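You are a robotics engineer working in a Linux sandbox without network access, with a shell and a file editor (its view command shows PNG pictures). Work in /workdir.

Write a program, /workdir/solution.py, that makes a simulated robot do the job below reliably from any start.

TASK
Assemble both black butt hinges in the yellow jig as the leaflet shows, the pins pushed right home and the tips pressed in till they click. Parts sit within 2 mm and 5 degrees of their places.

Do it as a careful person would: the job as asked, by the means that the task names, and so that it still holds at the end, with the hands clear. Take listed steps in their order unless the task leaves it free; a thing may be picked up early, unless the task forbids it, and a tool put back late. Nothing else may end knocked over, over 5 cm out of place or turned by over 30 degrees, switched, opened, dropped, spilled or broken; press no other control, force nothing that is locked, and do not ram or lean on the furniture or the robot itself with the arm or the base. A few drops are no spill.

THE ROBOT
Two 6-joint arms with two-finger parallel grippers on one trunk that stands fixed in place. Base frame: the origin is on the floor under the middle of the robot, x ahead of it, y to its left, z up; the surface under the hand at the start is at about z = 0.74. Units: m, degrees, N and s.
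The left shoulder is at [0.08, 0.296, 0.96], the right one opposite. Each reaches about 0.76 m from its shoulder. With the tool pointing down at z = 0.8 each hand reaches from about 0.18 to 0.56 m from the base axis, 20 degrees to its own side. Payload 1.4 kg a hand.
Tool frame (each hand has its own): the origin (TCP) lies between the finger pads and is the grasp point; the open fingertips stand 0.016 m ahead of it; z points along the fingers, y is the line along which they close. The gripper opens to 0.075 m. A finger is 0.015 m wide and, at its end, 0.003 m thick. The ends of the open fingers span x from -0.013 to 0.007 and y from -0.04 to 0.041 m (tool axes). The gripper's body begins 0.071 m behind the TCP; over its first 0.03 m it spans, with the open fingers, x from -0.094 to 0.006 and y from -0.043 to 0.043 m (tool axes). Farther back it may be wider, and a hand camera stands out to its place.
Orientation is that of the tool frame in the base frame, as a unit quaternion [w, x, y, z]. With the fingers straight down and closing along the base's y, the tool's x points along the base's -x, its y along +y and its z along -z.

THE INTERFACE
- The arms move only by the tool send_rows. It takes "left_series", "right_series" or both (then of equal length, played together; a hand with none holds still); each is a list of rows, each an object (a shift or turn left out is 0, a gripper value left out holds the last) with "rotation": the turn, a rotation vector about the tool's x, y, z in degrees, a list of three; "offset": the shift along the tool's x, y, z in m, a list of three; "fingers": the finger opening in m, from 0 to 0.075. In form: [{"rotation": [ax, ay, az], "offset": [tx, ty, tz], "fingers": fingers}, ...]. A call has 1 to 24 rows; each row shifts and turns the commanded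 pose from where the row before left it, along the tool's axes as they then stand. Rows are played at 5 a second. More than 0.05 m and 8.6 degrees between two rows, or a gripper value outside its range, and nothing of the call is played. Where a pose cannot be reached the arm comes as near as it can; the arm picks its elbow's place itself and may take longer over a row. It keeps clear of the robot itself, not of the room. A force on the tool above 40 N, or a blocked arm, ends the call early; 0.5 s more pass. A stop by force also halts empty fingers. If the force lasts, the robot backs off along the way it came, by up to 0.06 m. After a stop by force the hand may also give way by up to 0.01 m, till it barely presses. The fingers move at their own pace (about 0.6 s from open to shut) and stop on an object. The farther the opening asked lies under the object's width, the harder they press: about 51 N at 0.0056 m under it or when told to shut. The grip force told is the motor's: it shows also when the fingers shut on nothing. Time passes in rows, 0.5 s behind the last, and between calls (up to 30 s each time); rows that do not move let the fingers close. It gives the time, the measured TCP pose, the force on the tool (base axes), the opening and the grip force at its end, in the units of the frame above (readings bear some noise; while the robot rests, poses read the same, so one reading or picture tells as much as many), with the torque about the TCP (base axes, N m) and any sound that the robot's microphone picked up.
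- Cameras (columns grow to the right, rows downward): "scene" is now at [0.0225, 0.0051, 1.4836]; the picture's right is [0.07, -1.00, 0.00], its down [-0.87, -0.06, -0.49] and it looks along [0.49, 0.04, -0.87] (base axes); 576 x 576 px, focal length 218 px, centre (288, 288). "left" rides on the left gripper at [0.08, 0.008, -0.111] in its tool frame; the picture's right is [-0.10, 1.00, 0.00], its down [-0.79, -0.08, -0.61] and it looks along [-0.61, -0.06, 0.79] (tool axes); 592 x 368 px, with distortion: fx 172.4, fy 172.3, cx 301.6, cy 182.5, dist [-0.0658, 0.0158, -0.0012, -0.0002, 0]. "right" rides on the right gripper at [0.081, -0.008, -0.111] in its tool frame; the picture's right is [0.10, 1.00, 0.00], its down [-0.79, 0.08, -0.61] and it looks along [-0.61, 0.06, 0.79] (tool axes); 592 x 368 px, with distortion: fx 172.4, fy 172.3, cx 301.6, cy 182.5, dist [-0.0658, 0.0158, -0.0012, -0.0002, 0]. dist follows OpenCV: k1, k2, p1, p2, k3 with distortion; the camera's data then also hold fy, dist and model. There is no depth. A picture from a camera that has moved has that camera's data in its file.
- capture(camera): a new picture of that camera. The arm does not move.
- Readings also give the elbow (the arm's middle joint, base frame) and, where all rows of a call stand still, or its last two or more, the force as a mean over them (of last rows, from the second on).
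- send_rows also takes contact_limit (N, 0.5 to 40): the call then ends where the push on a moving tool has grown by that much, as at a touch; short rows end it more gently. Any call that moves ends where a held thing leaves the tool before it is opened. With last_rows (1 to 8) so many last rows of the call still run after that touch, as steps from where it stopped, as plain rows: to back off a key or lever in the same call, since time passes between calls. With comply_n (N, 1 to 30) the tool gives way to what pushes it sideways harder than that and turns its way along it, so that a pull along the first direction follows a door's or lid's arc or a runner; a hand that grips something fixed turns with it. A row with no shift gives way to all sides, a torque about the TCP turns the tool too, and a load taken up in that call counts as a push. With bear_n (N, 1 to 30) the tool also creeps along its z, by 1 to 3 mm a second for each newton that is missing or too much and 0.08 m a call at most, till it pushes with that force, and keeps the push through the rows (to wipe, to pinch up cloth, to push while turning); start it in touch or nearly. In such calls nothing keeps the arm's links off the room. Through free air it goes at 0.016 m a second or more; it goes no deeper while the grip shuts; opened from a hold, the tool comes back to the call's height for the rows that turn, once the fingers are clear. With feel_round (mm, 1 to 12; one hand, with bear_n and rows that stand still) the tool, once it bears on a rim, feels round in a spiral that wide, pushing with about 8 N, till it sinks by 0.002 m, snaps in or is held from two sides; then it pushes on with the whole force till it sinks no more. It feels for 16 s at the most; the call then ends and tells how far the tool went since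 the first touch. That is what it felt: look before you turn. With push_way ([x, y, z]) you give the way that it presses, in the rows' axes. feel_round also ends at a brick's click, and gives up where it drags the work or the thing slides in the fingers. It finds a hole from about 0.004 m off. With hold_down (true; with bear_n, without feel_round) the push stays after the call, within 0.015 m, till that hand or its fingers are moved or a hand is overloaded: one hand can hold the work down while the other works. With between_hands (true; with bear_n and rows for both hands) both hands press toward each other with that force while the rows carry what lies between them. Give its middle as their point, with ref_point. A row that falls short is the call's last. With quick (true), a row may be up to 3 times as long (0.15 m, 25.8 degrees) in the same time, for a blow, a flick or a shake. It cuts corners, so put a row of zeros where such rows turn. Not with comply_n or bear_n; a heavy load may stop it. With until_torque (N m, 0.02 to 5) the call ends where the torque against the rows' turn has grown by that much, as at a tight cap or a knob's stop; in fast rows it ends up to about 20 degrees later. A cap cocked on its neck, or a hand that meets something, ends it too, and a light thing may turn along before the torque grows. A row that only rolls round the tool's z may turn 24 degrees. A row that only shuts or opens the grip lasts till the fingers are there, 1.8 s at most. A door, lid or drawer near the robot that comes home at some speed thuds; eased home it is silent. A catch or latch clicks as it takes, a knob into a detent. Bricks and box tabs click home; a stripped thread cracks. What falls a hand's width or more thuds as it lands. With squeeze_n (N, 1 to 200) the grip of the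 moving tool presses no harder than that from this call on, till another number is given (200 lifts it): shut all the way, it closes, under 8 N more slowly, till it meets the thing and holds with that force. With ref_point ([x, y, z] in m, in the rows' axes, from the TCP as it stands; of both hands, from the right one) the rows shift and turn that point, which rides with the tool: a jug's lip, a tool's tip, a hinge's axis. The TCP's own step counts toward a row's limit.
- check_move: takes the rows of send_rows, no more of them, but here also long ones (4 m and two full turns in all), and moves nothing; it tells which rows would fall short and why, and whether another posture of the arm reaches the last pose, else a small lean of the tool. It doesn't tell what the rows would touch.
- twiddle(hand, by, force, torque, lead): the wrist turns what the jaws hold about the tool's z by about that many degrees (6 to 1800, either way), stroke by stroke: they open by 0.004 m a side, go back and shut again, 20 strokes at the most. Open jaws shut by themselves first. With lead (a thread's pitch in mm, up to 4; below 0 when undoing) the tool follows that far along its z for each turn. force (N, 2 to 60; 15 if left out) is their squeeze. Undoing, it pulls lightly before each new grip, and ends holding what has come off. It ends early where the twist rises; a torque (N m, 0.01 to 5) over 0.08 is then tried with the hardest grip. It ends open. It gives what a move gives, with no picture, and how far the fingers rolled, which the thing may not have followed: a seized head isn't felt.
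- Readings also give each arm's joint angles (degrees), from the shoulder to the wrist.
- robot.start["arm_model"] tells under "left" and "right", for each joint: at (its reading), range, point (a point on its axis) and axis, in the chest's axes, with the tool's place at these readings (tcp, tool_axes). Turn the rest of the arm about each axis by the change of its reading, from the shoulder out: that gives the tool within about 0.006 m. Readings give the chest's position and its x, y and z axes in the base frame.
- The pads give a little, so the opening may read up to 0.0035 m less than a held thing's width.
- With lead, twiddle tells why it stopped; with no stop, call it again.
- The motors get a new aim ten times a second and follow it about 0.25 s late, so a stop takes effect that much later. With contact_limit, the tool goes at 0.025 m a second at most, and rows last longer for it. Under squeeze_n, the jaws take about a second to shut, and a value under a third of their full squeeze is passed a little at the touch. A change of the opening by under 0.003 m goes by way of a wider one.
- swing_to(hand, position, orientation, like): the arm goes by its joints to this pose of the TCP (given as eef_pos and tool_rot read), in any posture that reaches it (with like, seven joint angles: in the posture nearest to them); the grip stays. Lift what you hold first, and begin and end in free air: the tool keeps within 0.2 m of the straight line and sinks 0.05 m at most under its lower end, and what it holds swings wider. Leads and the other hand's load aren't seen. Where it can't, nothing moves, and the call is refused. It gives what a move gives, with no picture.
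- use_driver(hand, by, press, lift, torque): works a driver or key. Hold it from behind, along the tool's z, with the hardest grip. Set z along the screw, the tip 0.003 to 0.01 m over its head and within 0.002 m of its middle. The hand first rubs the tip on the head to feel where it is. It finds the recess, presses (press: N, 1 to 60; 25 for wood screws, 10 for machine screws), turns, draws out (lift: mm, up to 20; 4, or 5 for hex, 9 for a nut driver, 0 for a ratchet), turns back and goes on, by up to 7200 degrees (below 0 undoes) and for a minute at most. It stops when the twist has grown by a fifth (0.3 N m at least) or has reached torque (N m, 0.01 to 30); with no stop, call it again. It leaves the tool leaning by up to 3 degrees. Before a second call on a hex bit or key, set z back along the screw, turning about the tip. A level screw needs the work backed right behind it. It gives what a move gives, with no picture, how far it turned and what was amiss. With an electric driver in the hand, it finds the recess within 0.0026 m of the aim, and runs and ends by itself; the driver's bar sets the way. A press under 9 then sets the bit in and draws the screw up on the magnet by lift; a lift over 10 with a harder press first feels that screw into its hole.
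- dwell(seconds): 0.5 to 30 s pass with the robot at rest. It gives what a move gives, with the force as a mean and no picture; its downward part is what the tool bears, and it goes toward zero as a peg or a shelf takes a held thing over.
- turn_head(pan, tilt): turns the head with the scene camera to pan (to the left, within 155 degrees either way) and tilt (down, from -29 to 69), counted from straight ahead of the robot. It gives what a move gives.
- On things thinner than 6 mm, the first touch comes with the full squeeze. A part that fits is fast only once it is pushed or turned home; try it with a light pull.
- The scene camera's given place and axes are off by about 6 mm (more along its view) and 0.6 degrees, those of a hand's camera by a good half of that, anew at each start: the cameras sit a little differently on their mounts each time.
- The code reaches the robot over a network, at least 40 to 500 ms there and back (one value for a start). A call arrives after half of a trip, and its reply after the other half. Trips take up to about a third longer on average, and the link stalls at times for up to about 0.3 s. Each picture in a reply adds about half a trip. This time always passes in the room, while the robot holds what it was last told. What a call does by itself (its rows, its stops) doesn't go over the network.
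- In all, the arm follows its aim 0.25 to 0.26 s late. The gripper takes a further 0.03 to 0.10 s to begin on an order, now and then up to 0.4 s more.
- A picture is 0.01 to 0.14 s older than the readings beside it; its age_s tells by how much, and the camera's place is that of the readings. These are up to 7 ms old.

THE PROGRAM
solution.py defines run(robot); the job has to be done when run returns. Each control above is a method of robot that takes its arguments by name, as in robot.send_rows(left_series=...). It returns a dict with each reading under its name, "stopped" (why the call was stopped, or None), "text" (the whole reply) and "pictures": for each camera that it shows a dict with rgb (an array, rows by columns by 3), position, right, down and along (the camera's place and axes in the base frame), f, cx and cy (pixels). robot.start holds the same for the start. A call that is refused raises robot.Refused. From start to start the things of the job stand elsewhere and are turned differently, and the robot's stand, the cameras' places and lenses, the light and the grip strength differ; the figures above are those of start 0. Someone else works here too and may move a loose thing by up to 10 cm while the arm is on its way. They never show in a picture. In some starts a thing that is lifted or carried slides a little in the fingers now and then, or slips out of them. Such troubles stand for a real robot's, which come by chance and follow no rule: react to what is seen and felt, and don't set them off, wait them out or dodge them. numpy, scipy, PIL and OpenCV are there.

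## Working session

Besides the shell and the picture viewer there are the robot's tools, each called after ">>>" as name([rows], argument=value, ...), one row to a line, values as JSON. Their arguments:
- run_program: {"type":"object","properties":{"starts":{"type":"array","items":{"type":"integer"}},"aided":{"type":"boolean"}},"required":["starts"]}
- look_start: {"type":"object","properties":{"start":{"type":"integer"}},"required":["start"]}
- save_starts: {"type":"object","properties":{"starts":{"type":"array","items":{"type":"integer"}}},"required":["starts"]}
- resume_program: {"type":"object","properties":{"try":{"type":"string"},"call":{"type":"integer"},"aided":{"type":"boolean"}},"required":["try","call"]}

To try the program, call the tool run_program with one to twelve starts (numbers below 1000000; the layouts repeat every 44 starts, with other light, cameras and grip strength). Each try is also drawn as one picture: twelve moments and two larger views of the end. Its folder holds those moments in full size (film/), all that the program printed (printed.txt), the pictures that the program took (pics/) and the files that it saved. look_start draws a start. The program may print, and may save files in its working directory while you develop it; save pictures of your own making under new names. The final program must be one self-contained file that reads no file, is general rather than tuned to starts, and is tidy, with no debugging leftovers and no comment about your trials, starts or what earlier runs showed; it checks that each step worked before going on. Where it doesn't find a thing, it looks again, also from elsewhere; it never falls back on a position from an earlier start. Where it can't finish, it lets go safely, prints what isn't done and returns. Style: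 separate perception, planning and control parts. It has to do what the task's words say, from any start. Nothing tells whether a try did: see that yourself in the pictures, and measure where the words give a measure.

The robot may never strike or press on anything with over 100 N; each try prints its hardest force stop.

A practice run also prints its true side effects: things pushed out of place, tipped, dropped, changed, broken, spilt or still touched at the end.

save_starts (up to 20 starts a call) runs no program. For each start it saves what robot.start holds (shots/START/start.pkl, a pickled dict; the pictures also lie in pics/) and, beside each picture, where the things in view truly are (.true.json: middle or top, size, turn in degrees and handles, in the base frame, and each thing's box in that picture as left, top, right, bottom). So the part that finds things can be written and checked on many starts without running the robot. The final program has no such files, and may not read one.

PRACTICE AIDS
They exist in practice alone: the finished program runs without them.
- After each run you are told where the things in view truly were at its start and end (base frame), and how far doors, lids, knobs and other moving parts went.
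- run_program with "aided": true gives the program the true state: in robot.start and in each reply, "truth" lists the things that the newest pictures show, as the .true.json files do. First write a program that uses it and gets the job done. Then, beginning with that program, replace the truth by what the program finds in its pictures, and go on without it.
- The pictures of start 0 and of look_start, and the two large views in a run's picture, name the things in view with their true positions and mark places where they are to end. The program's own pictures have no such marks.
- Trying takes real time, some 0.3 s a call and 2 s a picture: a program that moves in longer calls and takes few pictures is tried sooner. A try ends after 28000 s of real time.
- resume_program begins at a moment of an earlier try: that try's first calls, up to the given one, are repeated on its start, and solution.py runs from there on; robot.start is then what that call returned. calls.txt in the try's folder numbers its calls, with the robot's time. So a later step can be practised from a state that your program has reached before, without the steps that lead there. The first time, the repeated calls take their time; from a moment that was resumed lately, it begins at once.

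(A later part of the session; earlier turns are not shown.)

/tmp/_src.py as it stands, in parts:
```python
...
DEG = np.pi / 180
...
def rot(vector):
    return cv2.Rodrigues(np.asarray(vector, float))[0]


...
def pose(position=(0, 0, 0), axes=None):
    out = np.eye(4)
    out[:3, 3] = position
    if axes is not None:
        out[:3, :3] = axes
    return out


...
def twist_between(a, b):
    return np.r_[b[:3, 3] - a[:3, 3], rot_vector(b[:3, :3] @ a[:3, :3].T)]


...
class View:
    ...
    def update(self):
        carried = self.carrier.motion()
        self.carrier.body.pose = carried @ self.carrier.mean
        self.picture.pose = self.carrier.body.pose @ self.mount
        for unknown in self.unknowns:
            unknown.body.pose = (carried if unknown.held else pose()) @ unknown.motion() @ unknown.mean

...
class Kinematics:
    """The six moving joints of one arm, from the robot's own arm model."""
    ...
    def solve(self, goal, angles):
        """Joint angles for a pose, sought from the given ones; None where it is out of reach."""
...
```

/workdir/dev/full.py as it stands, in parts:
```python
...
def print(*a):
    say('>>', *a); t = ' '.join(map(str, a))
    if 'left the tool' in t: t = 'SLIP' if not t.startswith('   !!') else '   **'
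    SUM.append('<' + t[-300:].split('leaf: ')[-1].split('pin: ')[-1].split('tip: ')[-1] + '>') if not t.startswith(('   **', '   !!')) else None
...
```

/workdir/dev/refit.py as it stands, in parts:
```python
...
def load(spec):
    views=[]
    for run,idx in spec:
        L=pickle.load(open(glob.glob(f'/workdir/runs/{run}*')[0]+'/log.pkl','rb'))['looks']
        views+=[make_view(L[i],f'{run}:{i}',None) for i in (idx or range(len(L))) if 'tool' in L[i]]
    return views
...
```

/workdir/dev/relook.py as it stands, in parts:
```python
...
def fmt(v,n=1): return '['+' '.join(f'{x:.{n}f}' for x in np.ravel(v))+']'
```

View /workdir/runs/020_start17/film.png

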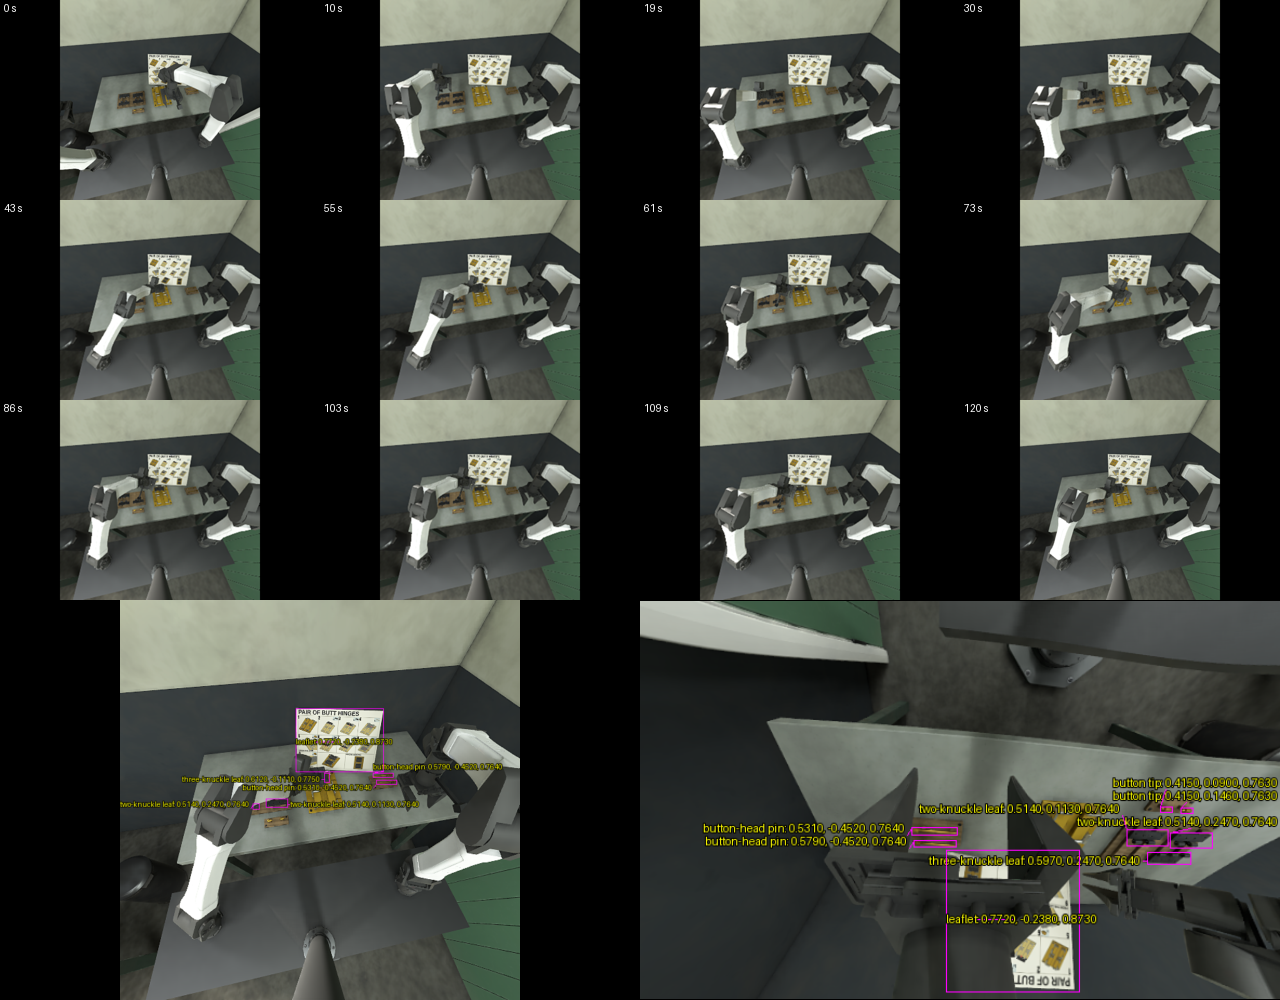

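```bash
cd /workdir && cat > dev/calls.py <<'EOF'
# usage: calls.py run first last [arm]
import sys; sys.path.insert(0,'/workdir/dev')
from relook import *
d=pickle.load(open(glob.glob(f'/workdir/runs/{sys.argv[1]}*')[0]+'/log.pkl','rb')); a,b=int(sys.argv[2]),int(sys.argv[3])
cmd={}
for n,name,k,r in d['calls']:
    for arm in ('left','right'):
        if f'{arm}_eef_pos' not in r: continue
        w,x,y,z=r[f'{arm}_tool_rot']; P=pose(r[f'{arm}_eef_pos'],Rotation.from_quat([x,y,z,w]).as_matrix())
        if name=='swing_to' and k['hand']==arm:
            w,x,y,z=k['orientation']; cmd[arm]=pose(k['position'],Rotation.from_quat([x,y,z,w]).as_matrix())
        if f'{arm}_series' in k:
            c=cmd.get(arm,P)
            for row in k[f'{arm}_series']: c=c@pose(row['offset'],rot(np.array(row['rotation'])*DEG))
            cmd[arm]=P if r['stopped'] or 'out of reach' in r['text'] else c
            if a<=n<=b: print(n,arm[0],len(k[f'{arm}_series']),'pos',fmt(P[:3,3]*1000),'lead',fmt(twist_between(P,cmd[arm])*U),'F',fmt(r[f'{arm}_force']),'J',fmt(np.delete(r[f'{arm}_joint angles'],2),0),f"g{r[f'{arm}_finger_gap']*1000:.1f}",r['stopped'] or '',r.get('heard') or '', *( [r['text'][:300]] if '-t' in sys.argv else []))
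    if a<=n<=b and name=='capture': print(n,'capture')
EOF
python3 dev/calls.py 020_start17 9 58
```

```text
9 capture
10 l 13 pos [547.3 132.5 819.2] lead [1.4 1.6 0.6 -0.1 -0.1 -0.3] F [-2.6 0.2 0.6] J [13 37 106 1 58 -80] g22.1  
11 capture
12 l 6 pos [553.0 132.6 778.8] lead [1.5 -0.5 -0.3 0.2 -0.1 -0.2] F [-2.0 -0.2 0.7] J [13 44 104 -4 58 -80] g22.1  
13 capture
14 l 3 pos [562.5 121.8 768.5] lead [0.0 -1.2 -2.2 0.1 -0.1 -0.0] F [2.0 0.3 -0.7] J [14 47 102 -6 59 -79] g22.1  
15 l 1 pos [562.4 121.4 767.5] lead [-0.5 -1.8 -2.7 0.1 -0.0 0.1] F [-0.7 0.9 -0.2] J [14 47 102 -6 59 -79] g22.1  
16 capture
17 l 1 pos [562.3 116.6 765.1] lead [1.0 -0.8 -2.4 0.3 -0.1 0.1] F [-1.3 1.0 0.7] J [15 48 101 -6 59 -78] g22.1  
18 l 1 pos [564.0 116.4 764.0] lead [-0.2 -0.6 -2.1 0.1 0.2 0.1] F [-1.7 0.9 0.7] J [15 48 101 -6 59 -78] g22.1  
19 l 1 pos [564.3 116.4 764.8] lead [-0.5 -0.6 -2.9 0.2 0.4 0.1] F [-0.6 0.2 0.5] J [15 48 101 -7 59 -78] g12.0  
20 l 4 pos [554.9 118.9 784.4] lead [9.7 -3.4 14.9 -0.5 -2.5 -0.3] F [0.7 -0.3 -3.6] J [15 44 101 0 59 -78] g12.0  
21 l 3 pos [562.0 117.4 794.5] lead [9.2 -3.6 16.6 -0.8 -2.9 -0.4] F [0.0 0.9 -1.8] J [15 43 100 0 60 -78] g12.0  
22 l 1 pos [564.2 116.8 800.5] lead [8.8 -3.8 15.2 -0.9 -2.7 -0.5] F [1.5 -0.2 -1.2] J [15 43 100 -0 60 -79] g12.0  
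23 capture
24 l 10 pos [599.7 -106.7 792.8] lead [8.1 -7.3 13.8 -1.4 -2.0 -0.0] F [-5.0 4.0 -0.3] J [36 74 42 20 74 -63] g12.0  
25 l 2 pos [604.0 -110.4 798.4] lead [6.3 -7.1 13.3 -1.6 -1.8 -0.0] F [-2.5 1.6 -1.1] J [36 75 39 21 74 -63] g12.0  
26 capture
27 l 2 pos [609.8 -114.2 790.4] lead [5.0 -5.6 12.6 -1.4 -1.7 -0.2] F [-3.4 2.2 -1.0] J [36 79 32 24 75 -62] g12.0  
28 l 1 pos [609.1 -113.9 788.6] lead [5.4 -6.4 16.1 -1.7 -2.0 -0.2] F [0.6 0.4 -0.6] J [36 79 33 23 75 -62] g12.0  
29 l 1 pos [608.6 -115.3 789.6] lead [6.0 -5.9 18.1 -1.7 -2.4 -0.2] F [3.6 -3.0 -1.7] J [37 79 33 23 75 -62] g12.0  
30 l 1 pos [608.9 -114.8 793.2] lead [6.3 -6.1 16.8 -1.4 -2.0 -0.4] F [4.8 -4.5 -3.3] J [37 77 36 21 75 -62] g12.0  
31 capture
32 l 2 pos [609.0 -114.3 781.9] lead [9.3 -7.6 23.6 -2.2 -3.2 -0.3] F [1.4 -1.0 -1.3] J [36 82 28 26 75 -62] g12.0  
33 l 6 pos [609.5 -114.4 782.0] lead [-0.5 0.1 -0.1 -0.1 0.5 0.1] F [2.5 -1.3 -1.0] J [37 81 29 25 75 -62] g12.0  
34 l 4 pos [607.5 -113.0 800.9] lead [7.5 -6.6 19.5 -1.9 -2.5 -0.3] F [3.1 -2.1 -2.5] J [37 80 26 30 75 -62] g12.0  
35 l 5 pos [601.4 -106.7 785.9] lead [6.1 -6.3 15.0 -1.3 -1.9 -0.2] F [5.0 -3.6 -2.6] J [36 80 29 30 75 -62] g12.0  
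36 l 2 pos [601.0 -107.2 785.0] lead [6.5 -5.8 10.9 -1.3 -1.7 -0.1] F [4.2 -3.4 -2.4] J [37 80 30 29 75 -62] g12.0  
37 l 2 pos [603.9 -107.5 781.9] lead [3.7 -5.4 9.0 -1.1 -1.4 -0.2] F [-4.0 3.1 -0.2] J [36 81 28 29 75 -62] g12.0  
38 l 2 pos [605.8 -110.0 782.2] lead [1.3 -2.8 3.7 -0.5 -0.5 -0.1] F [1.1 -1.0 0.1] J [36 81 28 28 75 -62] g12.0  
39 l 2 pos [605.9 -109.8 781.4] lead [0.4 -2.4 -0.5 -0.2 -0.1 -0.0] F [-1.1 0.7 0.5] J [36 80 30 26 75 -62] g12.0  
40 l 1 pos [607.9 -111.2 782.8] lead [-1.6 -1.0 -1.9 -0.1 0.1 -0.1] F [0.5 -0.8 -0.7] J [36 82 26 28 75 -62] g22.3  
41 l 4 pos [607.3 -107.6 822.4] lead [-5.4 6.4 -12.0 1.8 2.7 0.2] F [2.0 -1.7 0.9] J [36 69 48 14 75 -63] g21.9  
42 l 5 pos [594.7 -94.6 797.7] lead [-0.5 1.6 -5.7 0.3 0.8 0.1] F [0.2 0.3 0.1] J [36 70 47 21 75 -63] g22.1  
43 l 2 pos [593.8 -95.4 804.7] lead [3.4 -1.0 8.5 -0.5 -0.7 0.1] F [4.8 -3.4 -0.9] J [36 70 46 22 75 -63] g22.1  
44 l 9 pos [559.9 -82.8 869.5] lead [3.0 -2.5 6.0 -0.7 -0.5 0.1] F [2.6 -1.9 -0.8] J [38 72 21 50 89 -5] g74.6  
45 capture
46 l 4 pos [560.2 -0.7 877.5] lead [-1.4 1.7 -2.5 0.5 1.2 0.1] F [0.4 -0.5 -0.3] J [31 49 65 28 89 -4] g74.6  
47 l 2 pos [545.8 6.7 854.3] lead [0.0 0.0 0.0 0.0 0.0 0.0] F [-0.6 0.1 0.3] J [31 49 67 29 89 -4] g74.6 stopped in row 2 (left hand): the arm was blocked; the commanded pose is now the measured one 
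48 l 5 pos [492.0 -92.0 892.2] lead [-9.8 3.3 -13.5 1.2 1.6 -0.4] F [-2.6 3.4 0.1] J [42 53 52 40 89 -5] g74.6  
49 l 4 pos [484.0 -87.2 876.8] lead [-10.6 2.1 -12.2 1.1 1.8 -0.4] F [4.3 -3.0 -0.1] J [42 52 56 39 89 -5] g74.6  
50 l 1 pos [479.8 -86.6 871.3] lead [-9.8 1.8 -9.8 1.1 1.4 -0.2] F [-3.2 3.6 -1.3] J [43 52 56 39 89 -5] g74.6  
51 capture
52 l 3 pos [414.8 -89.1 877.8] lead [-8.1 3.9 -6.5 1.2 1.5 -0.1] F [3.6 -3.4 0.0] J [48 39 79 29 92 -0] g74.6  
53 l 2 pos [411.9 -86.0 875.4] lead [-8.5 3.5 -7.5 1.1 1.6 -0.1] F [0.9 -2.3 -0.3] J [48 39 79 29 92 -0] g74.6  
54 capture
55 l 10 pos [587.7 -94.0 836.9] lead [-10.0 3.8 -17.1 0.9 1.5 -0.3] F [-2.8 2.2 0.1] J [38 57 72 -3 80 -68] g22.5  
56 l 5 pos [596.9 -97.1 851.2] lead [-9.2 3.1 -14.3 1.0 1.5 -0.1] F [0.4 -0.7 -1.0] J [37 58 69 -2 80 -68] g22.5  
57 l 1 pos [596.7 -97.4 850.3] lead [-9.0 3.4 -13.4 0.9 1.4 -0.0] F [0.2 0.1 -0.4] J [37 58 69 -2 80 -68] g22.5  
58 l 4 pos [587.9 -85.5 865.8] lead [-9.3 4.1 -9.1 1.0 1.2 -0.3] F [3.7 -2.3 -1.2] J [37 53 75 -3 79 -68] g22.5  
```

```bash
cd /workdir && python3 - <<'EOF'
import pickle
d=pickle.load(open('runs/020_start17/log.pkl','rb'))
for n,name,k,r in d['calls']:
    if n in (32,33,34,41,44,46,47,48):
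        print(n,name,r['t'],r['text'][:420].replace('\n',' | ')); print('   rows',[[round(x*1000,1) for x in row['offset']] for row in k['left_series']][:3],len(k['left_series']))
EOF
```

```text
32 send_rows 40.7 t: 40.7 | left_eef_pos: [0.609, -0.1143, 0.7819] | left_tool_rot: [0.39, 0.728, 0.562, -0.037] | left_force: [1.4, -1.0, -1.3] | left_torque: [0.06, 0.06, -0.02] | left_finger_gap: 0.012 | left_finger_force: 53.1 | left_joint angles: [36.5, 81.9, 0.0, 27.7, 26.3, 74.8, -61.9] | left_elbow: [0.2866, 0.1328, 0.995] | right_eef_pos: [0.2704, -0.4018, 0.9699] | right_tool_rot: [-0.001, 0.001, 1.0, -0.005] | right_force: [1.1, 0.4, -0.3] | right
   rows [[1.4, -0.0, 2.4], [1.4, -0.0, 2.4]] 2
33 send_rows 42.6 t: 42.6 | left_eef_pos: [0.6095, -0.1144, 0.782] | left_tool_rot: [0.392, 0.729, 0.56, -0.034] | left_force: [2.5, -1.3, -1.0] | left_torque: [0.04, -0.01, 0.02] | left_finger_gap: 0.012 | left_finger_force: 53.0 | left_joint angles: [36.6, 81.3, 0.0, 28.9, 25.3, 75.2, -62.2] | left_elbow: [0.2857, 0.1316, 0.9995] | right_eef_pos: [0.2704, -0.4018, 0.9698] | right_tool_rot: [-0.001, 0.001, 1.0, -0.004] | right_force: [0.9, 0.0, -0.1] | righ
   rows [[2.3, -3.6, 1.1], [2.3, -3.6, 1.1], [2.4, -3.5, 1.2]] 6
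34 send_rows 44.0 t: 44.0 | left_eef_pos: [0.6075, -0.113, 0.8009] | left_tool_rot: [0.385, 0.731, 0.563, -0.035] | left_force: [3.1, -2.1, -2.5] | left_torque: [-0.01, 0.04, 0.03] | left_finger_gap: 0.012 | left_finger_force: 52.9 | left_joint angles: [36.6, 80.5, 0.0, 25.7, 30.3, 75.1, -62.3] | left_elbow: [0.2814, 0.1353, 1.0062] | right_eef_pos: [0.2704, -0.4019, 0.9698] | right_tool_rot: [-0.001, 0.001, 1.0, -0.004] | right_force: [0.9, -0.4, 0.1] | rig
   rows [[-5.2, 6.4, -5.3], [-5.2, 6.5, -5.2], [-5.2, 6.6, -5.1]] 4
41 send_rows 53.0 t: 53.0 | left_eef_pos: [0.6073, -0.1076, 0.8224] | left_tool_rot: [0.426, 0.723, 0.544, -0.022] | left_force: [2.0, -1.7, 0.9] | left_torque: [-0.03, -0.02, 0.04] | left_finger_gap: 0.0219 | left_finger_force: 0.2 | left_joint angles: [36.2, 68.6, 0.0, 48.3, 14.3, 74.9, -63.0] | left_elbow: [0.2765, 0.1421, 1.0567] | right_eef_pos: [0.2703, -0.4018, 0.9698] | right_tool_rot: [-0.001, 0.001, 1.0, -0.004] | right_force: [0.4, -0.4, -0.2] | r
   rows [[-1.8, 2.7, -7.3], [-1.8, 2.7, -7.2], [-1.8, 2.8, -7.2]] 4
44 send_rows 58.2 t: 58.2 | left_eef_pos: [0.5599, -0.0828, 0.8695] | left_tool_rot: [0.304, 0.342, 0.884, -0.095] | left_force: [2.6, -1.9, -0.8] | left_torque: [0.03, 0.03, -0.02] | left_finger_gap: 0.0746 | left_finger_force: 0.1 | left_joint angles: [37.6, 72.1, 0.0, 21.0, 49.6, 89.4, -4.6] | left_elbow: [0.2733, 0.1351, 1.0426] | right_eef_pos: [0.2702, -0.4018, 0.9698] | right_tool_rot: [-0.001, 0.001, 1.0, -0.004] | right_force: [0.1, 0.1, -0.1] | rig
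   rows [[-3.7, 0.3, -7.1], [-3.6, -0.0, -7.2], [-3.4, -0.3, -7.2]] 9
46 send_rows 61.1 t: 61.1 | left_eef_pos: [0.5602, -0.0007, 0.8775] | left_tool_rot: [0.322, 0.288, 0.898, -0.084] | left_force: [0.4, -0.5, -0.3] | left_torque: [0.02, -0.04, 0.0] | left_finger_gap: 0.0746 | left_finger_force: 0.1 | left_joint angles: [31.1, 48.7, 0.0, 64.7, 27.7, 89.2, -4.2] | left_elbow: [0.2486, 0.1866, 1.1333] | right_eef_pos: [0.2702, -0.4017, 0.9698] | right_tool_rot: [-0.001, 0.001, 1.0, -0.004] | right_force: [-0.2, -0.3, 0.5] | rig
   rows [[12.3, 15.5, -8.7], [12.0, 15.9, -8.4], [11.6, 16.3, -8.1]] 4
47 send_rows 62.7 t: 62.7 | left_eef_pos: [0.5458, 0.0067, 0.8543] | left_tool_rot: [0.289, 0.293, 0.908, -0.076] | left_force: [-0.6, 0.1, 0.3] | left_torque: [0.06, 0.07, -0.02] | left_finger_gap: 0.0746 | left_finger_force: 0.1 | left_joint angles: [31.2, 49.4, 0.0, 66.9, 28.9, 89.1, -4.3] | left_elbow: [0.2492, 0.1871, 1.1305] | right_eef_pos: [0.2702, -0.402, 0.9697] | right_tool_rot: [-0.001, 0.001, 1.0, -0.005] | right_force: [0.0, 0.3, -0.3] | right_
   rows [[3.5, 0.1, 1.3], [3.4, 0.1, 1.4]] 2
48 send_rows 64.5 t: 64.5 | left_eef_pos: [0.492, -0.092, 0.8922] | left_tool_rot: [0.281, 0.383, 0.874, -0.104] | left_force: [-2.6, 3.4, 0.1] | left_torque: [-0.01, 0.0, -0.03] | left_finger_gap: 0.0746 | left_finger_force: 0.1 | left_joint angles: [42.3, 52.6, 0.0, 52.5, 40.1, 88.9, -4.8] | left_elbow: [0.2298, 0.1467, 1.118] | right_eef_pos: [0.2701, -0.4019, 0.9697] | right_tool_rot: [-0.001, 0.001, 1.0, -0.005] | right_force: [0.5, 0.3, -0.1] | right_t
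   rows [[-3.7, -22.7, -4.2], [-4.4, -22.7, -3.7], [-5.2, -22.6, -3.2]] 5
```

```bash
cd /workdir && python3 - <<'EOF'
s=open('dev/calls.py').read()
s=s.replace("cmd={}","cmd={}; st=pickle.loads(list(d['states'].values())[0]); KIN={}\nfor nm,x in zip(('left','right'),st['arms']): KIN[nm]=Kinematics.__new__(Kinematics); KIN[nm].__dict__.update(x['kin'])\ndef jl(arm,P,c,r):\n    q=np.radians(np.delete(r[f'{arm}_joint angles'],2)); qc=KIN[arm].solve(c,q); qp=KIN[arm].solve(P,q)\n    return 'dq'+(fmt((qc-q)/DEG) if qc is not None else 'X')+(' fk'+fmt((qp-q)/DEG) if '-k' in sys.argv and qp is not None else '')")
s=s.replace("f\"g{r[f","jl(arm,P,cmd[arm],r),f\"g{r[f")
open('dev/calls.py','w').write(s)
EOF
python3 dev/calls.py 020_start17 17 79 -k | cut -c1-230
```

```text
17 l 1 pos [562.3 116.6 765.1] lead [1.0 -0.8 -2.4 0.3 -0.1 0.1] F [-1.3 1.0 0.7] J [15 48 101 -6 59 -78] dq[0.1 0.5 -0.3 -0.0 0.2 -0.1] fk[-0.0 -0.0 0.1 0.1 -0.1 -0.1] g22.1  
18 l 1 pos [564.0 116.4 764.0] lead [-0.2 -0.6 -2.1 0.1 0.2 0.1] F [-1.7 0.9 0.7] J [15 48 101 -6 59 -78] dq[0.1 0.4 -0.2 0.0 0.2 0.1] fk[-0.0 0.0 -0.1 0.1 0.1 0.0] g22.1  
19 l 1 pos [564.3 116.4 764.8] lead [-0.5 -0.6 -2.9 0.2 0.4 0.1] F [-0.6 0.2 0.5] J [15 48 101 -7 59 -78] dq[0.2 0.5 -0.2 0.2 0.2 0.0] fk[0.0 0.0 0.1 -0.1 -0.0 -0.1] g12.0  
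20 l 4 pos [554.9 118.9 784.4] lead [9.7 -3.4 14.9 -0.5 -2.5 -0.3] F [0.7 -0.3 -3.6] J [15 44 101 0 59 -78] dq[0.2 -1.0 -0.7 -0.8 0.1 -0.2] fk[0.1 -0.1 0.2 -0.2 0.1 0.1] g12.0  
21 l 3 pos [562.0 117.4 794.5] lead [9.2 -3.6 16.6 -0.8 -2.9 -0.4] F [0.0 0.9 -1.8] J [15 43 100 0 60 -78] dq[0.0 -1.2 -0.4 -1.2 -0.4 -0.3] fk[-0.0 0.1 -0.0 -0.1 -0.1 0.1] g12.0  
22 l 1 pos [564.2 116.8 800.5] lead [8.8 -3.8 15.2 -0.9 -2.7 -0.5] F [1.5 -0.2 -1.2] J [15 43 100 -0 60 -79] dq[0.1 -1.0 -0.3 -1.5 -0.4 -0.2] fk[0.1 0.0 0.1 -0.2 -0.0 0.0] g12.0  
23 capture
24 l 10 pos [599.7 -106.7 792.8] lead [8.1 -7.3 13.8 -1.4 -2.0 -0.0] F [-5.0 4.0 -0.3] J [36 74 42 20 74 -63] dq[0.1 0.5 -2.6 -0.4 0.1 0.0] fk[-0.0 -0.2 0.6 -0.4 0.0 -0.0] g12.0  
25 l 2 pos [604.0 -110.4 798.4] lead [6.3 -7.1 13.3 -1.6 -1.8 -0.0] F [-2.5 1.6 -1.1] J [36 75 39 21 74 -63] dq[0.2 0.1 -1.7 -1.0 0.0 0.2] fk[0.0 -0.1 0.2 -0.1 0.1 -0.0] g12.0  
26 capture
27 l 2 pos [609.8 -114.2 790.4] lead [5.0 -5.6 12.6 -1.4 -1.7 -0.2] F [-3.4 2.2 -1.0] J [36 79 32 24 75 -62] dq[0.1 -0.7 0.0 -1.7 -0.0 0.1] fk[0.0 -0.3 0.6 -0.5 0.1 0.1] g12.0  
28 l 1 pos [609.1 -113.9 788.6] lead [5.4 -6.4 16.1 -1.7 -2.0 -0.2] F [0.6 0.4 -0.6] J [36 79 33 23 75 -62] dq[0.1 -0.9 -0.1 -1.6 -0.1 0.2] fk[0.0 0.1 -0.0 0.0 0.0 0.1] g12.0  
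29 l 1 pos [608.6 -115.3 789.6] lead [6.0 -5.9 18.1 -1.7 -2.4 -0.2] F [3.6 -3.0 -1.7] J [37 79 33 23 75 -62] dq[0.1 -1.4 0.6 -2.0 -0.1 -0.2] fk[0.0 0.0 -0.2 0.2 0.0 -0.1] g12.0  
30 l 1 pos [608.9 -114.8 793.2] lead [6.3 -6.1 16.8 -1.4 -2.0 -0.4] F [4.8 -4.5 -3.3] J [37 77 36 21 75 -62] dq[0.0 -0.4 -1.6 -0.4 -0.2 -0.2] fk[-0.0 -0.1 0.1 -0.0 0.1 0.0] g12.0  
31 capture
32 l 2 pos [609.0 -114.3 781.9] lead [9.3 -7.6 23.6 -2.2 -3.2 -0.3] F [1.4 -1.0 -1.3] J [36 82 28 26 75 -62] dq[0.1 -1.6 0.3 -2.5 -0.0 -0.3] fk[0.1 -0.2 0.3 -0.2 0.1 -0.1] g12.0  
33 l 6 pos [609.5 -114.4 782.0] lead [-0.5 0.1 -0.1 -0.1 0.5 0.1] F [2.5 -1.3 -1.0] J [37 81 29 25 75 -62] dq[-0.0 0.4 -0.8 0.8 -0.3 0.2] fk[-0.0 -0.0 0.2 -0.1 -0.1 -0.0] g12.0  
34 l 4 pos [607.5 -113.0 800.9] lead [7.5 -6.6 19.5 -1.9 -2.5 -0.3] F [3.1 -2.1 -2.5] J [37 80 26 30 75 -62] dq[0.1 -0.8 -0.8 -1.5 -0.1 -0.2] fk[0.0 -0.3 0.7 -0.4 0.1 0.1] g12.0  
35 l 5 pos [601.4 -106.7 785.9] lead [6.1 -6.3 15.0 -1.3 -1.9 -0.2] F [5.0 -3.6 -2.6] J [36 80 29 30 75 -62] dq[0.1 0.1 -2.1 -0.3 0.0 -0.1] fk[0.0 -0.1 0.2 -0.2 0.0 0.0] g12.0  
36 l 2 pos [601.0 -107.2 785.0] lead [6.5 -5.8 10.9 -1.3 -1.7 -0.1] F [4.2 -3.4 -2.4] J [37 80 30 29 75 -62] dq[0.0 0.6 -2.5 -0.3 -0.1 -0.0] fk[-0.0 -0.1 0.1 -0.1 0.0 0.0] g12.0  
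37 l 2 pos [603.9 -107.5 781.9] lead [3.7 -5.4 9.0 -1.1 -1.4 -0.2] F [-4.0 3.1 -0.2] J [36 81 28 29 75 -62] dq[0.2 -0.1 -0.7 -0.9 0.0 -0.0] fk[0.1 -0.0 0.1 0.0 0.1 -0.1] g12.0  
38 l 2 pos [605.8 -110.0 782.2] lead [1.3 -2.8 3.7 -0.5 -0.5 -0.1] F [1.1 -1.0 0.1] J [36 81 28 28 75 -62] dq[0.1 0.0 -0.6 -0.2 -0.1 0.1] fk[0.0 0.0 -0.1 0.1 -0.0 0.0] g12.0  
39 l 2 pos [605.9 -109.8 781.4] lead [0.4 -2.4 -0.5 -0.2 -0.1 -0.0] F [-1.1 0.7 0.5] J [36 80 30 26 75 -62] dq[0.1 1.1 -2.1 0.8 -0.1 0.2] fk[-0.0 0.1 -0.3 0.2 -0.1 0.0] g12.0  
40 l 1 pos [607.9 -111.2 782.8] lead [-1.6 -1.0 -1.9 -0.1 0.1 -0.1] F [0.5 -0.8 -0.7] J [36 82 26 28 75 -62] dq[0.1 -0.5 1.6 -1.1 -0.1 0.2] fk[0.0 -0.2 0.5 -0.3 -0.0 0.1] g22.3  
41 l 4 pos [607.3 -107.6 822.4] lead [-5.4 6.4 -12.0 1.8 2.7 0.2] F [2.0 -1.7 0.9] J [36 69 48 14 75 -63] dq[-0.2 1.0 -1.3 3.6 -0.1 0.1] fk[0.0 0.0 0.1 -0.0 -0.0 0.0] g21.9  
42 l 5 pos [594.7 -94.6 797.7] lead [-0.5 1.6 -5.7 0.3 0.8 0.1] F [0.2 0.3 0.1] J [36 70 47 21 75 -63] dq[-0.2 0.8 -0.6 0.5 -0.1 0.1] fk[-0.0 -0.1 0.3 -0.2 0.1 -0.0] g22.1  
43 l 2 pos [593.8 -95.4 804.7] lead [3.4 -1.0 8.5 -0.5 -0.7 0.1] F [4.8 -3.4 -0.9] J [36 70 46 22 75 -63] dq[-0.1 -0.3 -0.9 0.4 -0.1 0.1] fk[0.1 -0.0 -0.0 0.1 0.0 0.1] g22.1  
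44 l 9 pos [559.9 -82.8 869.5] lead [3.0 -2.5 6.0 -0.7 -0.5 0.1] F [2.6 -1.9 -0.8] J [38 72 21 50 89 -5] dqX fk[0.0 0.3 -0.5 0.3 0.1 0.1] g74.6  
45 capture
46 l 4 pos [560.2 -0.7 877.5] lead [-1.4 1.7 -2.5 0.5 1.2 0.1] F [0.4 -0.5 -0.3] J [31 49 65 28 89 -4] dq[-0.1 0.7 -1.2 1.8 -0.2 0.1] fk[-0.0 -0.0 0.1 0.0 -0.0 0.0] g74.6  
47 l 2 pos [545.8 6.7 854.3] lead [0.0 0.0 0.0 0.0 0.0 0.0] F [-0.6 0.1 0.3] J [31 49 67 29 89 -4] dq[0.0 -0.1 0.2 -0.1 0.1 0.0] fk[0.0 -0.1 0.2 -0.1 0.1 0.0] g74.6 stopped in row 2 (left hand): the arm was blocked; the commanded 
48 l 5 pos [492.0 -92.0 892.2] lead [-9.8 3.3 -13.5 1.2 1.6 -0.4] F [-2.6 3.4 0.1] J [42 53 52 40 89 -5] dq[0.4 -0.4 3.0 -0.7 -0.0 0.2] fk[0.0 -0.0 0.0 -0.1 0.2 0.1] g74.6  
49 l 4 pos [484.0 -87.2 876.8] lead [-10.6 2.1 -12.2 1.1 1.8 -0.4] F [4.3 -3.0 -0.1] J [42 52 56 39 89 -5] dq[0.5 -0.2 2.3 -0.0 -0.2 0.3] fk[0.0 -0.1 0.1 0.0 0.1 -0.0] g74.6  
50 l 1 pos [479.8 -86.6 871.3] lead [-9.8 1.8 -9.8 1.1 1.4 -0.2] F [-3.2 3.6 -1.3] J [43 52 56 39 89 -5] dq[0.4 -0.2 2.1 -0.0 -0.1 0.3] fk[-0.1 0.0 0.0 0.1 -0.1 -0.0] g74.6  
51 capture
52 l 3 pos [414.8 -89.1 877.8] lead [-8.1 3.9 -6.5 1.2 1.5 -0.1] F [3.6 -3.4 0.0] J [48 39 79 29 92 -0] dq[0.3 -0.1 1.0 1.0 -0.1 0.3] fk[-0.0 -0.1 0.2 -0.1 0.1 -0.0] g74.6  
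53 l 2 pos [411.9 -86.0 875.4] lead [-8.5 3.5 -7.5 1.1 1.6 -0.1] F [0.9 -2.3 -0.3] J [48 39 79 29 92 -0] dq[0.3 0.0 1.1 0.7 -0.3 0.5] fk[-0.0 0.0 0.1 -0.0 0.0 0.0] g74.6  
54 capture
55 l 10 pos [587.7 -94.0 836.9] lead [-10.0 3.8 -17.1 0.9 1.5 -0.3] F [-2.8 2.2 0.1] J [38 57 72 -3 80 -68] dq[0.2 0.1 2.8 -1.2 -0.1 0.0] fk[0.0 -0.0 0.0 -0.0 0.1 -0.0] g22.5  
56 l 5 pos [596.9 -97.1 851.2] lead [-9.2 3.1 -14.3 1.0 1.5 -0.1] F [0.4 -0.7 -1.0] J [37 58 69 -2 80 -68] dq[0.3 -0.2 2.6 -0.7 0.1 0.2] fk[0.0 -0.1 0.3 -0.2 -0.1 -0.0] g22.5  
57 l 1 pos [596.7 -97.4 850.3] lead [-9.0 3.4 -13.4 0.9 1.4 -0.0] F [0.2 0.1 -0.4] J [37 58 69 -2 80 -68] dq[0.3 -0.3 2.6 -0.7 0.1 0.2] fk[0.1 -0.0 0.1 -0.1 -0.0 -0.1] g22.5  
58 l 4 pos [587.9 -85.5 865.8] lead [-9.3 4.1 -9.1 1.0 1.2 -0.3] F [3.7 -2.3 -1.2] J [37 53 75 -3 79 -68] dq[0.2 -1.0 2.9 -0.5 -0.0 -0.1] fk[0.0 -0.1 0.2 -0.3 0.1 0.0] g22.5  
59 l 1 pos [585.0 -82.1 860.7] lead [-8.7 2.4 -7.2 0.8 1.1 -0.1] F [2.9 -1.8 -0.4] J [37 52 76 -4 79 -68] dq[0.3 -0.8 2.2 -0.1 0.0 0.1] fk[-0.1 -0.1 0.1 -0.1 -0.2 -0.1] g22.5  
60 l 11 pos [557.5 -0.4 872.5] lead [-9.2 4.3 -8.8 1.2 1.6 0.0] F [1.4 -0.5 -0.2] J [31 49 64 29 89 -4] dq[0.2 -0.4 2.0 0.4 0.2 0.0] fk[-0.0 0.1 -0.1 0.1 -0.1 0.0] g74.7  
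61 capture
62 l 3 pos [486.7 0.9 868.5] lead [-8.3 4.7 -5.8 1.0 1.2 -0.0] F [-2.8 1.7 -0.5] J [36 36 88 19 92 -1] dq[0.2 -0.5 1.6 0.4 0.2 0.1] fk[0.0 0.0 0.0 -0.1 -0.0 0.0] g74.7  
63 capture
64 l 11 pos [583.1 -92.0 832.1] lead [-8.2 4.3 -14.4 0.8 1.5 -0.1] F [-2.4 0.8 -0.3] J [38 57 74 -4 80 -68] dq[0.1 0.0 2.3 -0.7 -0.2 0.3] fk[0.0 -0.0 0.0 0.0 -0.0 0.0] g22.3  
65 l 2 pos [585.6 -91.5 831.1] lead [-10.6 4.1 -18.8 1.3 1.9 -0.3] F [-0.6 -0.7 0.1] J [38 57 74 -5 79 -68] dq[0.3 0.3 2.4 -0.5 -0.1 0.2] fk[0.0 -0.0 0.1 -0.1 0.1 0.1] g22.3  
66 l 5 pos [595.9 -97.8 848.5] lead [-10.3 6.3 -17.4 1.2 1.7 0.1] F [2.7 -2.2 -0.5] J [37 58 70 -4 79 -68] dq[0.1 -0.3 3.2 -0.7 0.1 0.2] fk[-0.0 0.0 -0.1 0.2 -0.1 0.0] g22.3  
67 l 1 pos [596.1 -96.9 847.8] lead [-10.5 5.4 -16.7 1.3 1.7 0.0] F [0.4 0.2 0.6] J [37 58 70 -4 79 -68] dq[0.2 -0.4 3.2 -0.7 0.2 0.2] fk[-0.0 -0.1 0.1 -0.0 -0.0 0.0] g22.3  
68 l 4 pos [586.0 -81.9 861.5] lead [-10.4 3.4 -9.6 0.8 1.2 -0.3] F [0.4 -1.4 -0.6] J [37 52 77 -5 79 -68] dq[0.3 -0.9 2.9 -0.6 0.1 0.1] fk[0.0 -0.1 0.0 0.0 0.1 -0.0] g22.3  
69 l 11 pos [557.1 0.8 874.4] lead [-10.0 5.4 -13.4 1.0 2.2 0.0] F [0.0 0.2 0.8] J [31 49 64 29 90 -4] dq[-0.1 -0.3 2.4 0.0 -0.2 0.2] fk[-0.0 -0.1 0.0 -0.1 0.0 -0.0] g74.3  
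70 l 1 pos [555.9 1.3 872.2] lead [-9.1 6.0 -15.0 1.1 2.1 0.0] F [-2.8 0.1 0.4] J [31 49 64 30 89 -4] dq[-0.1 0.0 2.5 -0.1 -0.1 0.1] fk[-0.0 -0.0 0.1 -0.1 0.1 0.0] g74.3  
71 capture
72 l 3 pos [488.9 4.0 861.8] lead [-11.6 2.5 -4.9 1.1 1.3 0.2] F [1.6 -1.6 0.6] J [35 37 88 18 92 -1] dq[0.6 -0.7 1.8 0.8 0.6 0.6] fk[-0.0 0.0 0.0 0.0 -0.1 -0.0] g74.3  
73 l 2 pos [486.2 3.3 865.5] lead [-10.5 1.6 -3.9 1.1 1.1 0.2] F [-1.3 1.5 0.1] J [36 36 89 19 92 -1] dq[0.7 -0.6 1.3 0.9 0.7 0.6] fk[0.0 0.0 0.0 0.0 -0.0 0.0] g74.3  
74 capture
75 l 11 pos [581.0 -91.9 829.8] lead [-8.9 4.1 -13.4 0.9 1.4 -0.2] F [-3.6 1.5 0.6] J [38 57 73 -3 81 -67] dq[0.2 -0.1 2.4 -0.6 -0.1 0.1] fk[0.0 -0.0 0.1 -0.0 0.0 -0.0] g21.9  
76 l 1 pos [582.6 -91.4 829.9] lead [-9.8 4.2 -17.4 1.2 1.8 -0.1] F [1.7 -2.1 0.3] J [38 57 73 -4 80 -68] dq[0.2 0.2 2.3 -0.4 -0.1 0.1] fk[-0.0 -0.1 0.1 -0.1 -0.0 -0.1] g21.9  
77 l 5 pos [590.6 -95.9 842.2] lead [-8.0 4.5 -12.3 0.8 1.3 -0.0] F [0.7 -1.1 1.0] J [38 57 71 -3 80 -68] dq[0.2 -0.4 2.4 -0.6 0.1 0.2] fk[0.1 -0.0 0.0 -0.0 0.1 0.0] g21.9  
78 l 1 pos [591.0 -95.5 842.3] lead [-8.4 4.1 -12.4 0.9 1.3 0.0] F [-0.8 -0.1 -0.6] J [38 57 71 -3 80 -68] dq[0.2 -0.4 2.5 -0.6 0.2 0.2] fk[-0.0 -0.0 0.0 0.1 0.0 0.0] g21.9  
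79 l 4 pos [577.5 -80.9 853.8] lead [-8.5 2.7 -8.0 0.8 1.2 -0.1] F [-1.3 1.0 -0.6] J [37 52 78 -5 80 -68] dq[0.4 -0.6 2.0 0.1 0.2 0.2] fk[0.1 -0.0 0.0 0.0 0.1 0.0] g21.9  
```

```bash
cd /workdir && grep -n "blocked" -B6 -A12 runs/020_start39/notes.txt | cut -c1-250; python3 - <<'EOF'
import pickle,glob
for f in sorted(glob.glob('runs/*/log.pkl')):
    try: d=pickle.load(open(f,'rb'))
    except Exception: continue
    if isinstance(d,dict) and 'calls' in d:
        s=[(n,r['stopped'][:70]) for n,name,k,r in d['calls'] if r.get('stopped') and 'left the tool' not in r['stopped']]
        if s: print(f,s[:6])
d=pickle.load(open('runs/020_start17/log.pkl','rb'))
for n,name,k,r in d['calls']:
    if n in (44,47): print(r['text'][-500:]); print([k for k in r])
EOF
```

```text
220-L126 c625 approaches l surprise[0.9 -0.0 2.1 -0.2 0.0 -0.0] sup 0.78/455 0.67/6 slid[-0.0 -0.1 -0.0 0.1 -0.0 -0.0] injig[0.4 67.1 34.6 -0.4 -0.2 -0.2] TRUE[-65 73 65] err[0.4 -0.9 0.1] tilt91 z[0.798, 0.812] 0.5s
221-L127 c628 approaches l surprise[0.7 0.5 0.8 0.3 -0.2 0.2] sup 0.74/454 0.42/7 slid[0.0 0.0 -0.0 0.0 0.0 0.0] injig[0.1 64.4 0.7 0.5 -0.2 0.3] TRUE[-65 70 31] err[0.1 -0.6 0.2] tilt91 z[0.764, 0.778] 0.6s
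222-L128 c630 approaches l surprise[0.2 0.1 0.3 0.1 -0.0 0.1] sup 0.73/463 0.11/7 slid[0.0 -0.0 0.0 -0.0 -0.0 0.0] injig[-1.3 61.7 -0.2 0.2 -0.2 0.2] TRUE[-66 67 30] err[-0.3 -0.3 0.3] tilt91 z[0.763, 0.777] 0.6s
223-L129 c632 approaches l surprise[0.3 0.1 -0.2 0.1 0.0 0.0] sup 0.73/466 0.13/7 slid[0.0 0.0 0.0 0.0 -0.0 -0.0] injig[-0.8 59.9 0.1 0.2 -0.2 0.1] TRUE[-66 66 30] err[0.2 -1.1 0.6] tilt91 z[0.764, 0.777] 0.6s
224-   feed False c632-638 short 3.3 till 2.0 miss [-0.8 3.3 -0.6 0.8 0.7 0.4] F [-0.3 4.3 3.2] lead [3 -13 1 -2 -1 -1]
225->>    ** call 641 heard: snap
226:>>    !! call 642 stopped: stopped in row 5 (left hand): the arm was blocked; the commanded pose is now the measured one
227:>> near hinge, tip: the left arm stopped in row 5 (left hand): the arm was blocked; the commanded pose is now the measured one
228-L130 c646 put_down l surprise[-1.0 -0.1 0.2 0.0 0.3 -0.1] sup 0.98/139 0.69/7 slid[0.0 1.5 1.5 -0.5 -0.0 0.0] TRUE[-135 209 58] err[0.1 0.0 1.4] tilt90 z[0.792, 0.805] 0.5s
229-L131 c654 put_down l surprise[-0.1 0.4 -0.1 -0.0 0.2 0.2] sup 0.99/136 0.69/7 slid[0.0 0.4 0.2 -0.4 0.0 0.0] TRUE[-137 211 60] err[-0.4 0.4 1.2] tilt89 z[0.793, 0.807] 0.5s
230-   feed True c658-665 short 0.2 till 0.5 miss [-0.7 -1.1 0.2 -0.6 0.4 0.1] F [-3.6 5.0 15.3] lead [0 3 -5 1 -0 0]
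231-=== tip c670 t=838.5
runs/013_start0/log.pkl [(4, 'stopped in row 5 (right hand): the arm was blocked; the commanded pose')]
runs/015_start0/log.pkl [(73, 'stopped in row 6 (right hand): the arm was blocked (hand on something ')]
runs/018_start0/log.pkl [(259, 'stopped in row 1 (left hand): the force on the tool passed its limit a')]
runs/018_start1/log.pkl [(252, 'stopped in row 5 (right hand): the force on the tool passed its limit ')]
runs/020_start17/log.pkl [(47, 'stopped in row 2 (left hand): the arm was blocked; the commanded pose ')]
runs/020_start39/log.pkl [(642, 'stopped in row 5 (left hand): the arm was blocked; the commanded pose ')]
.0426]
right_eef_pos: [0.2702, -0.4018, 0.9698]
right_tool_rot: [-0.001, 0.001, 1.0, -0.004]
right_force: [0.1, 0.1, -0.1]
right_torque: [-0.03, -0.02, 0.0]
right_finger_gap: 0.0748
right_finger_force: 0.0
right_joint angles: [-21.5, 0.4, 0.0, 106.6, 73.0, 90.5, -21.4]
right_elbow: [0.0821, -0.307, 1.2252]
left joints allow a turn about the tool's z of: [110.0, -120.0]
chest position: [0.0001, 0.0, 0.96]
chest axes: [[1.0, 0.0, 0.0], [0.0, 1.0, 0.0], [0.0, 0.0, 1.0]]
head pan, tilt: [-9.8, 57.6]
['stopped', 'text', 't', 'left_eef_pos', 'left_tool_rot', 'left_force', 'left_torque', 'left_finger_gap', 'left_finger_force', 'left_joint angles', 'left_elbow', 'right_eef_pos', 'right_tool_rot', 'right_force', 'right_torque', 'right_finger_gap', 'right_finger_force', 'right_joint angles', 'right_elbow', "left joints allow a turn about the tool's z of", 'chest position', 'chest axes', 'head pan, tilt', 'truth']
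 0.3, -0.3]
right_torque: [-0.01, -0.03, 0.04]
right_finger_gap: 0.0748
right_finger_force: 0.1
right_joint angles: [-21.5, 0.4, 0.0, 106.6, 72.9, 90.6, -21.4]
right_elbow: [0.0821, -0.307, 1.2252]
left joints allow a turn about the tool's z of: [110.0, -120.0]
chest position: [0.0001, 0.0, 0.96]
chest axes: [[1.0, 0.0, 0.0], [0.0, 1.0, 0.0], [0.0, 0.0, 1.0]]
head pan, tilt: [-9.8, 57.6]
stops so far: 1
stopped in row 2 (left hand): the arm was blocked; the commanded pose is now the measured one
['stopped', 'text', 't', 'left_eef_pos', 'left_tool_rot', 'left_force', 'left_torque', 'left_finger_gap', 'left_finger_force', 'left_joint angles', 'left_elbow', 'right_eef_pos', 'right_tool_rot', 'right_force', 'right_torque', 'right_finger_gap', 'right_finger_force', 'right_joint angles', 'right_elbow', "left joints allow a turn about the tool's z of", 'chest position', 'chest axes', 'head pan, tilt', 'stops so far', 'stopped in row 2 (left hand)', 'truth']
```

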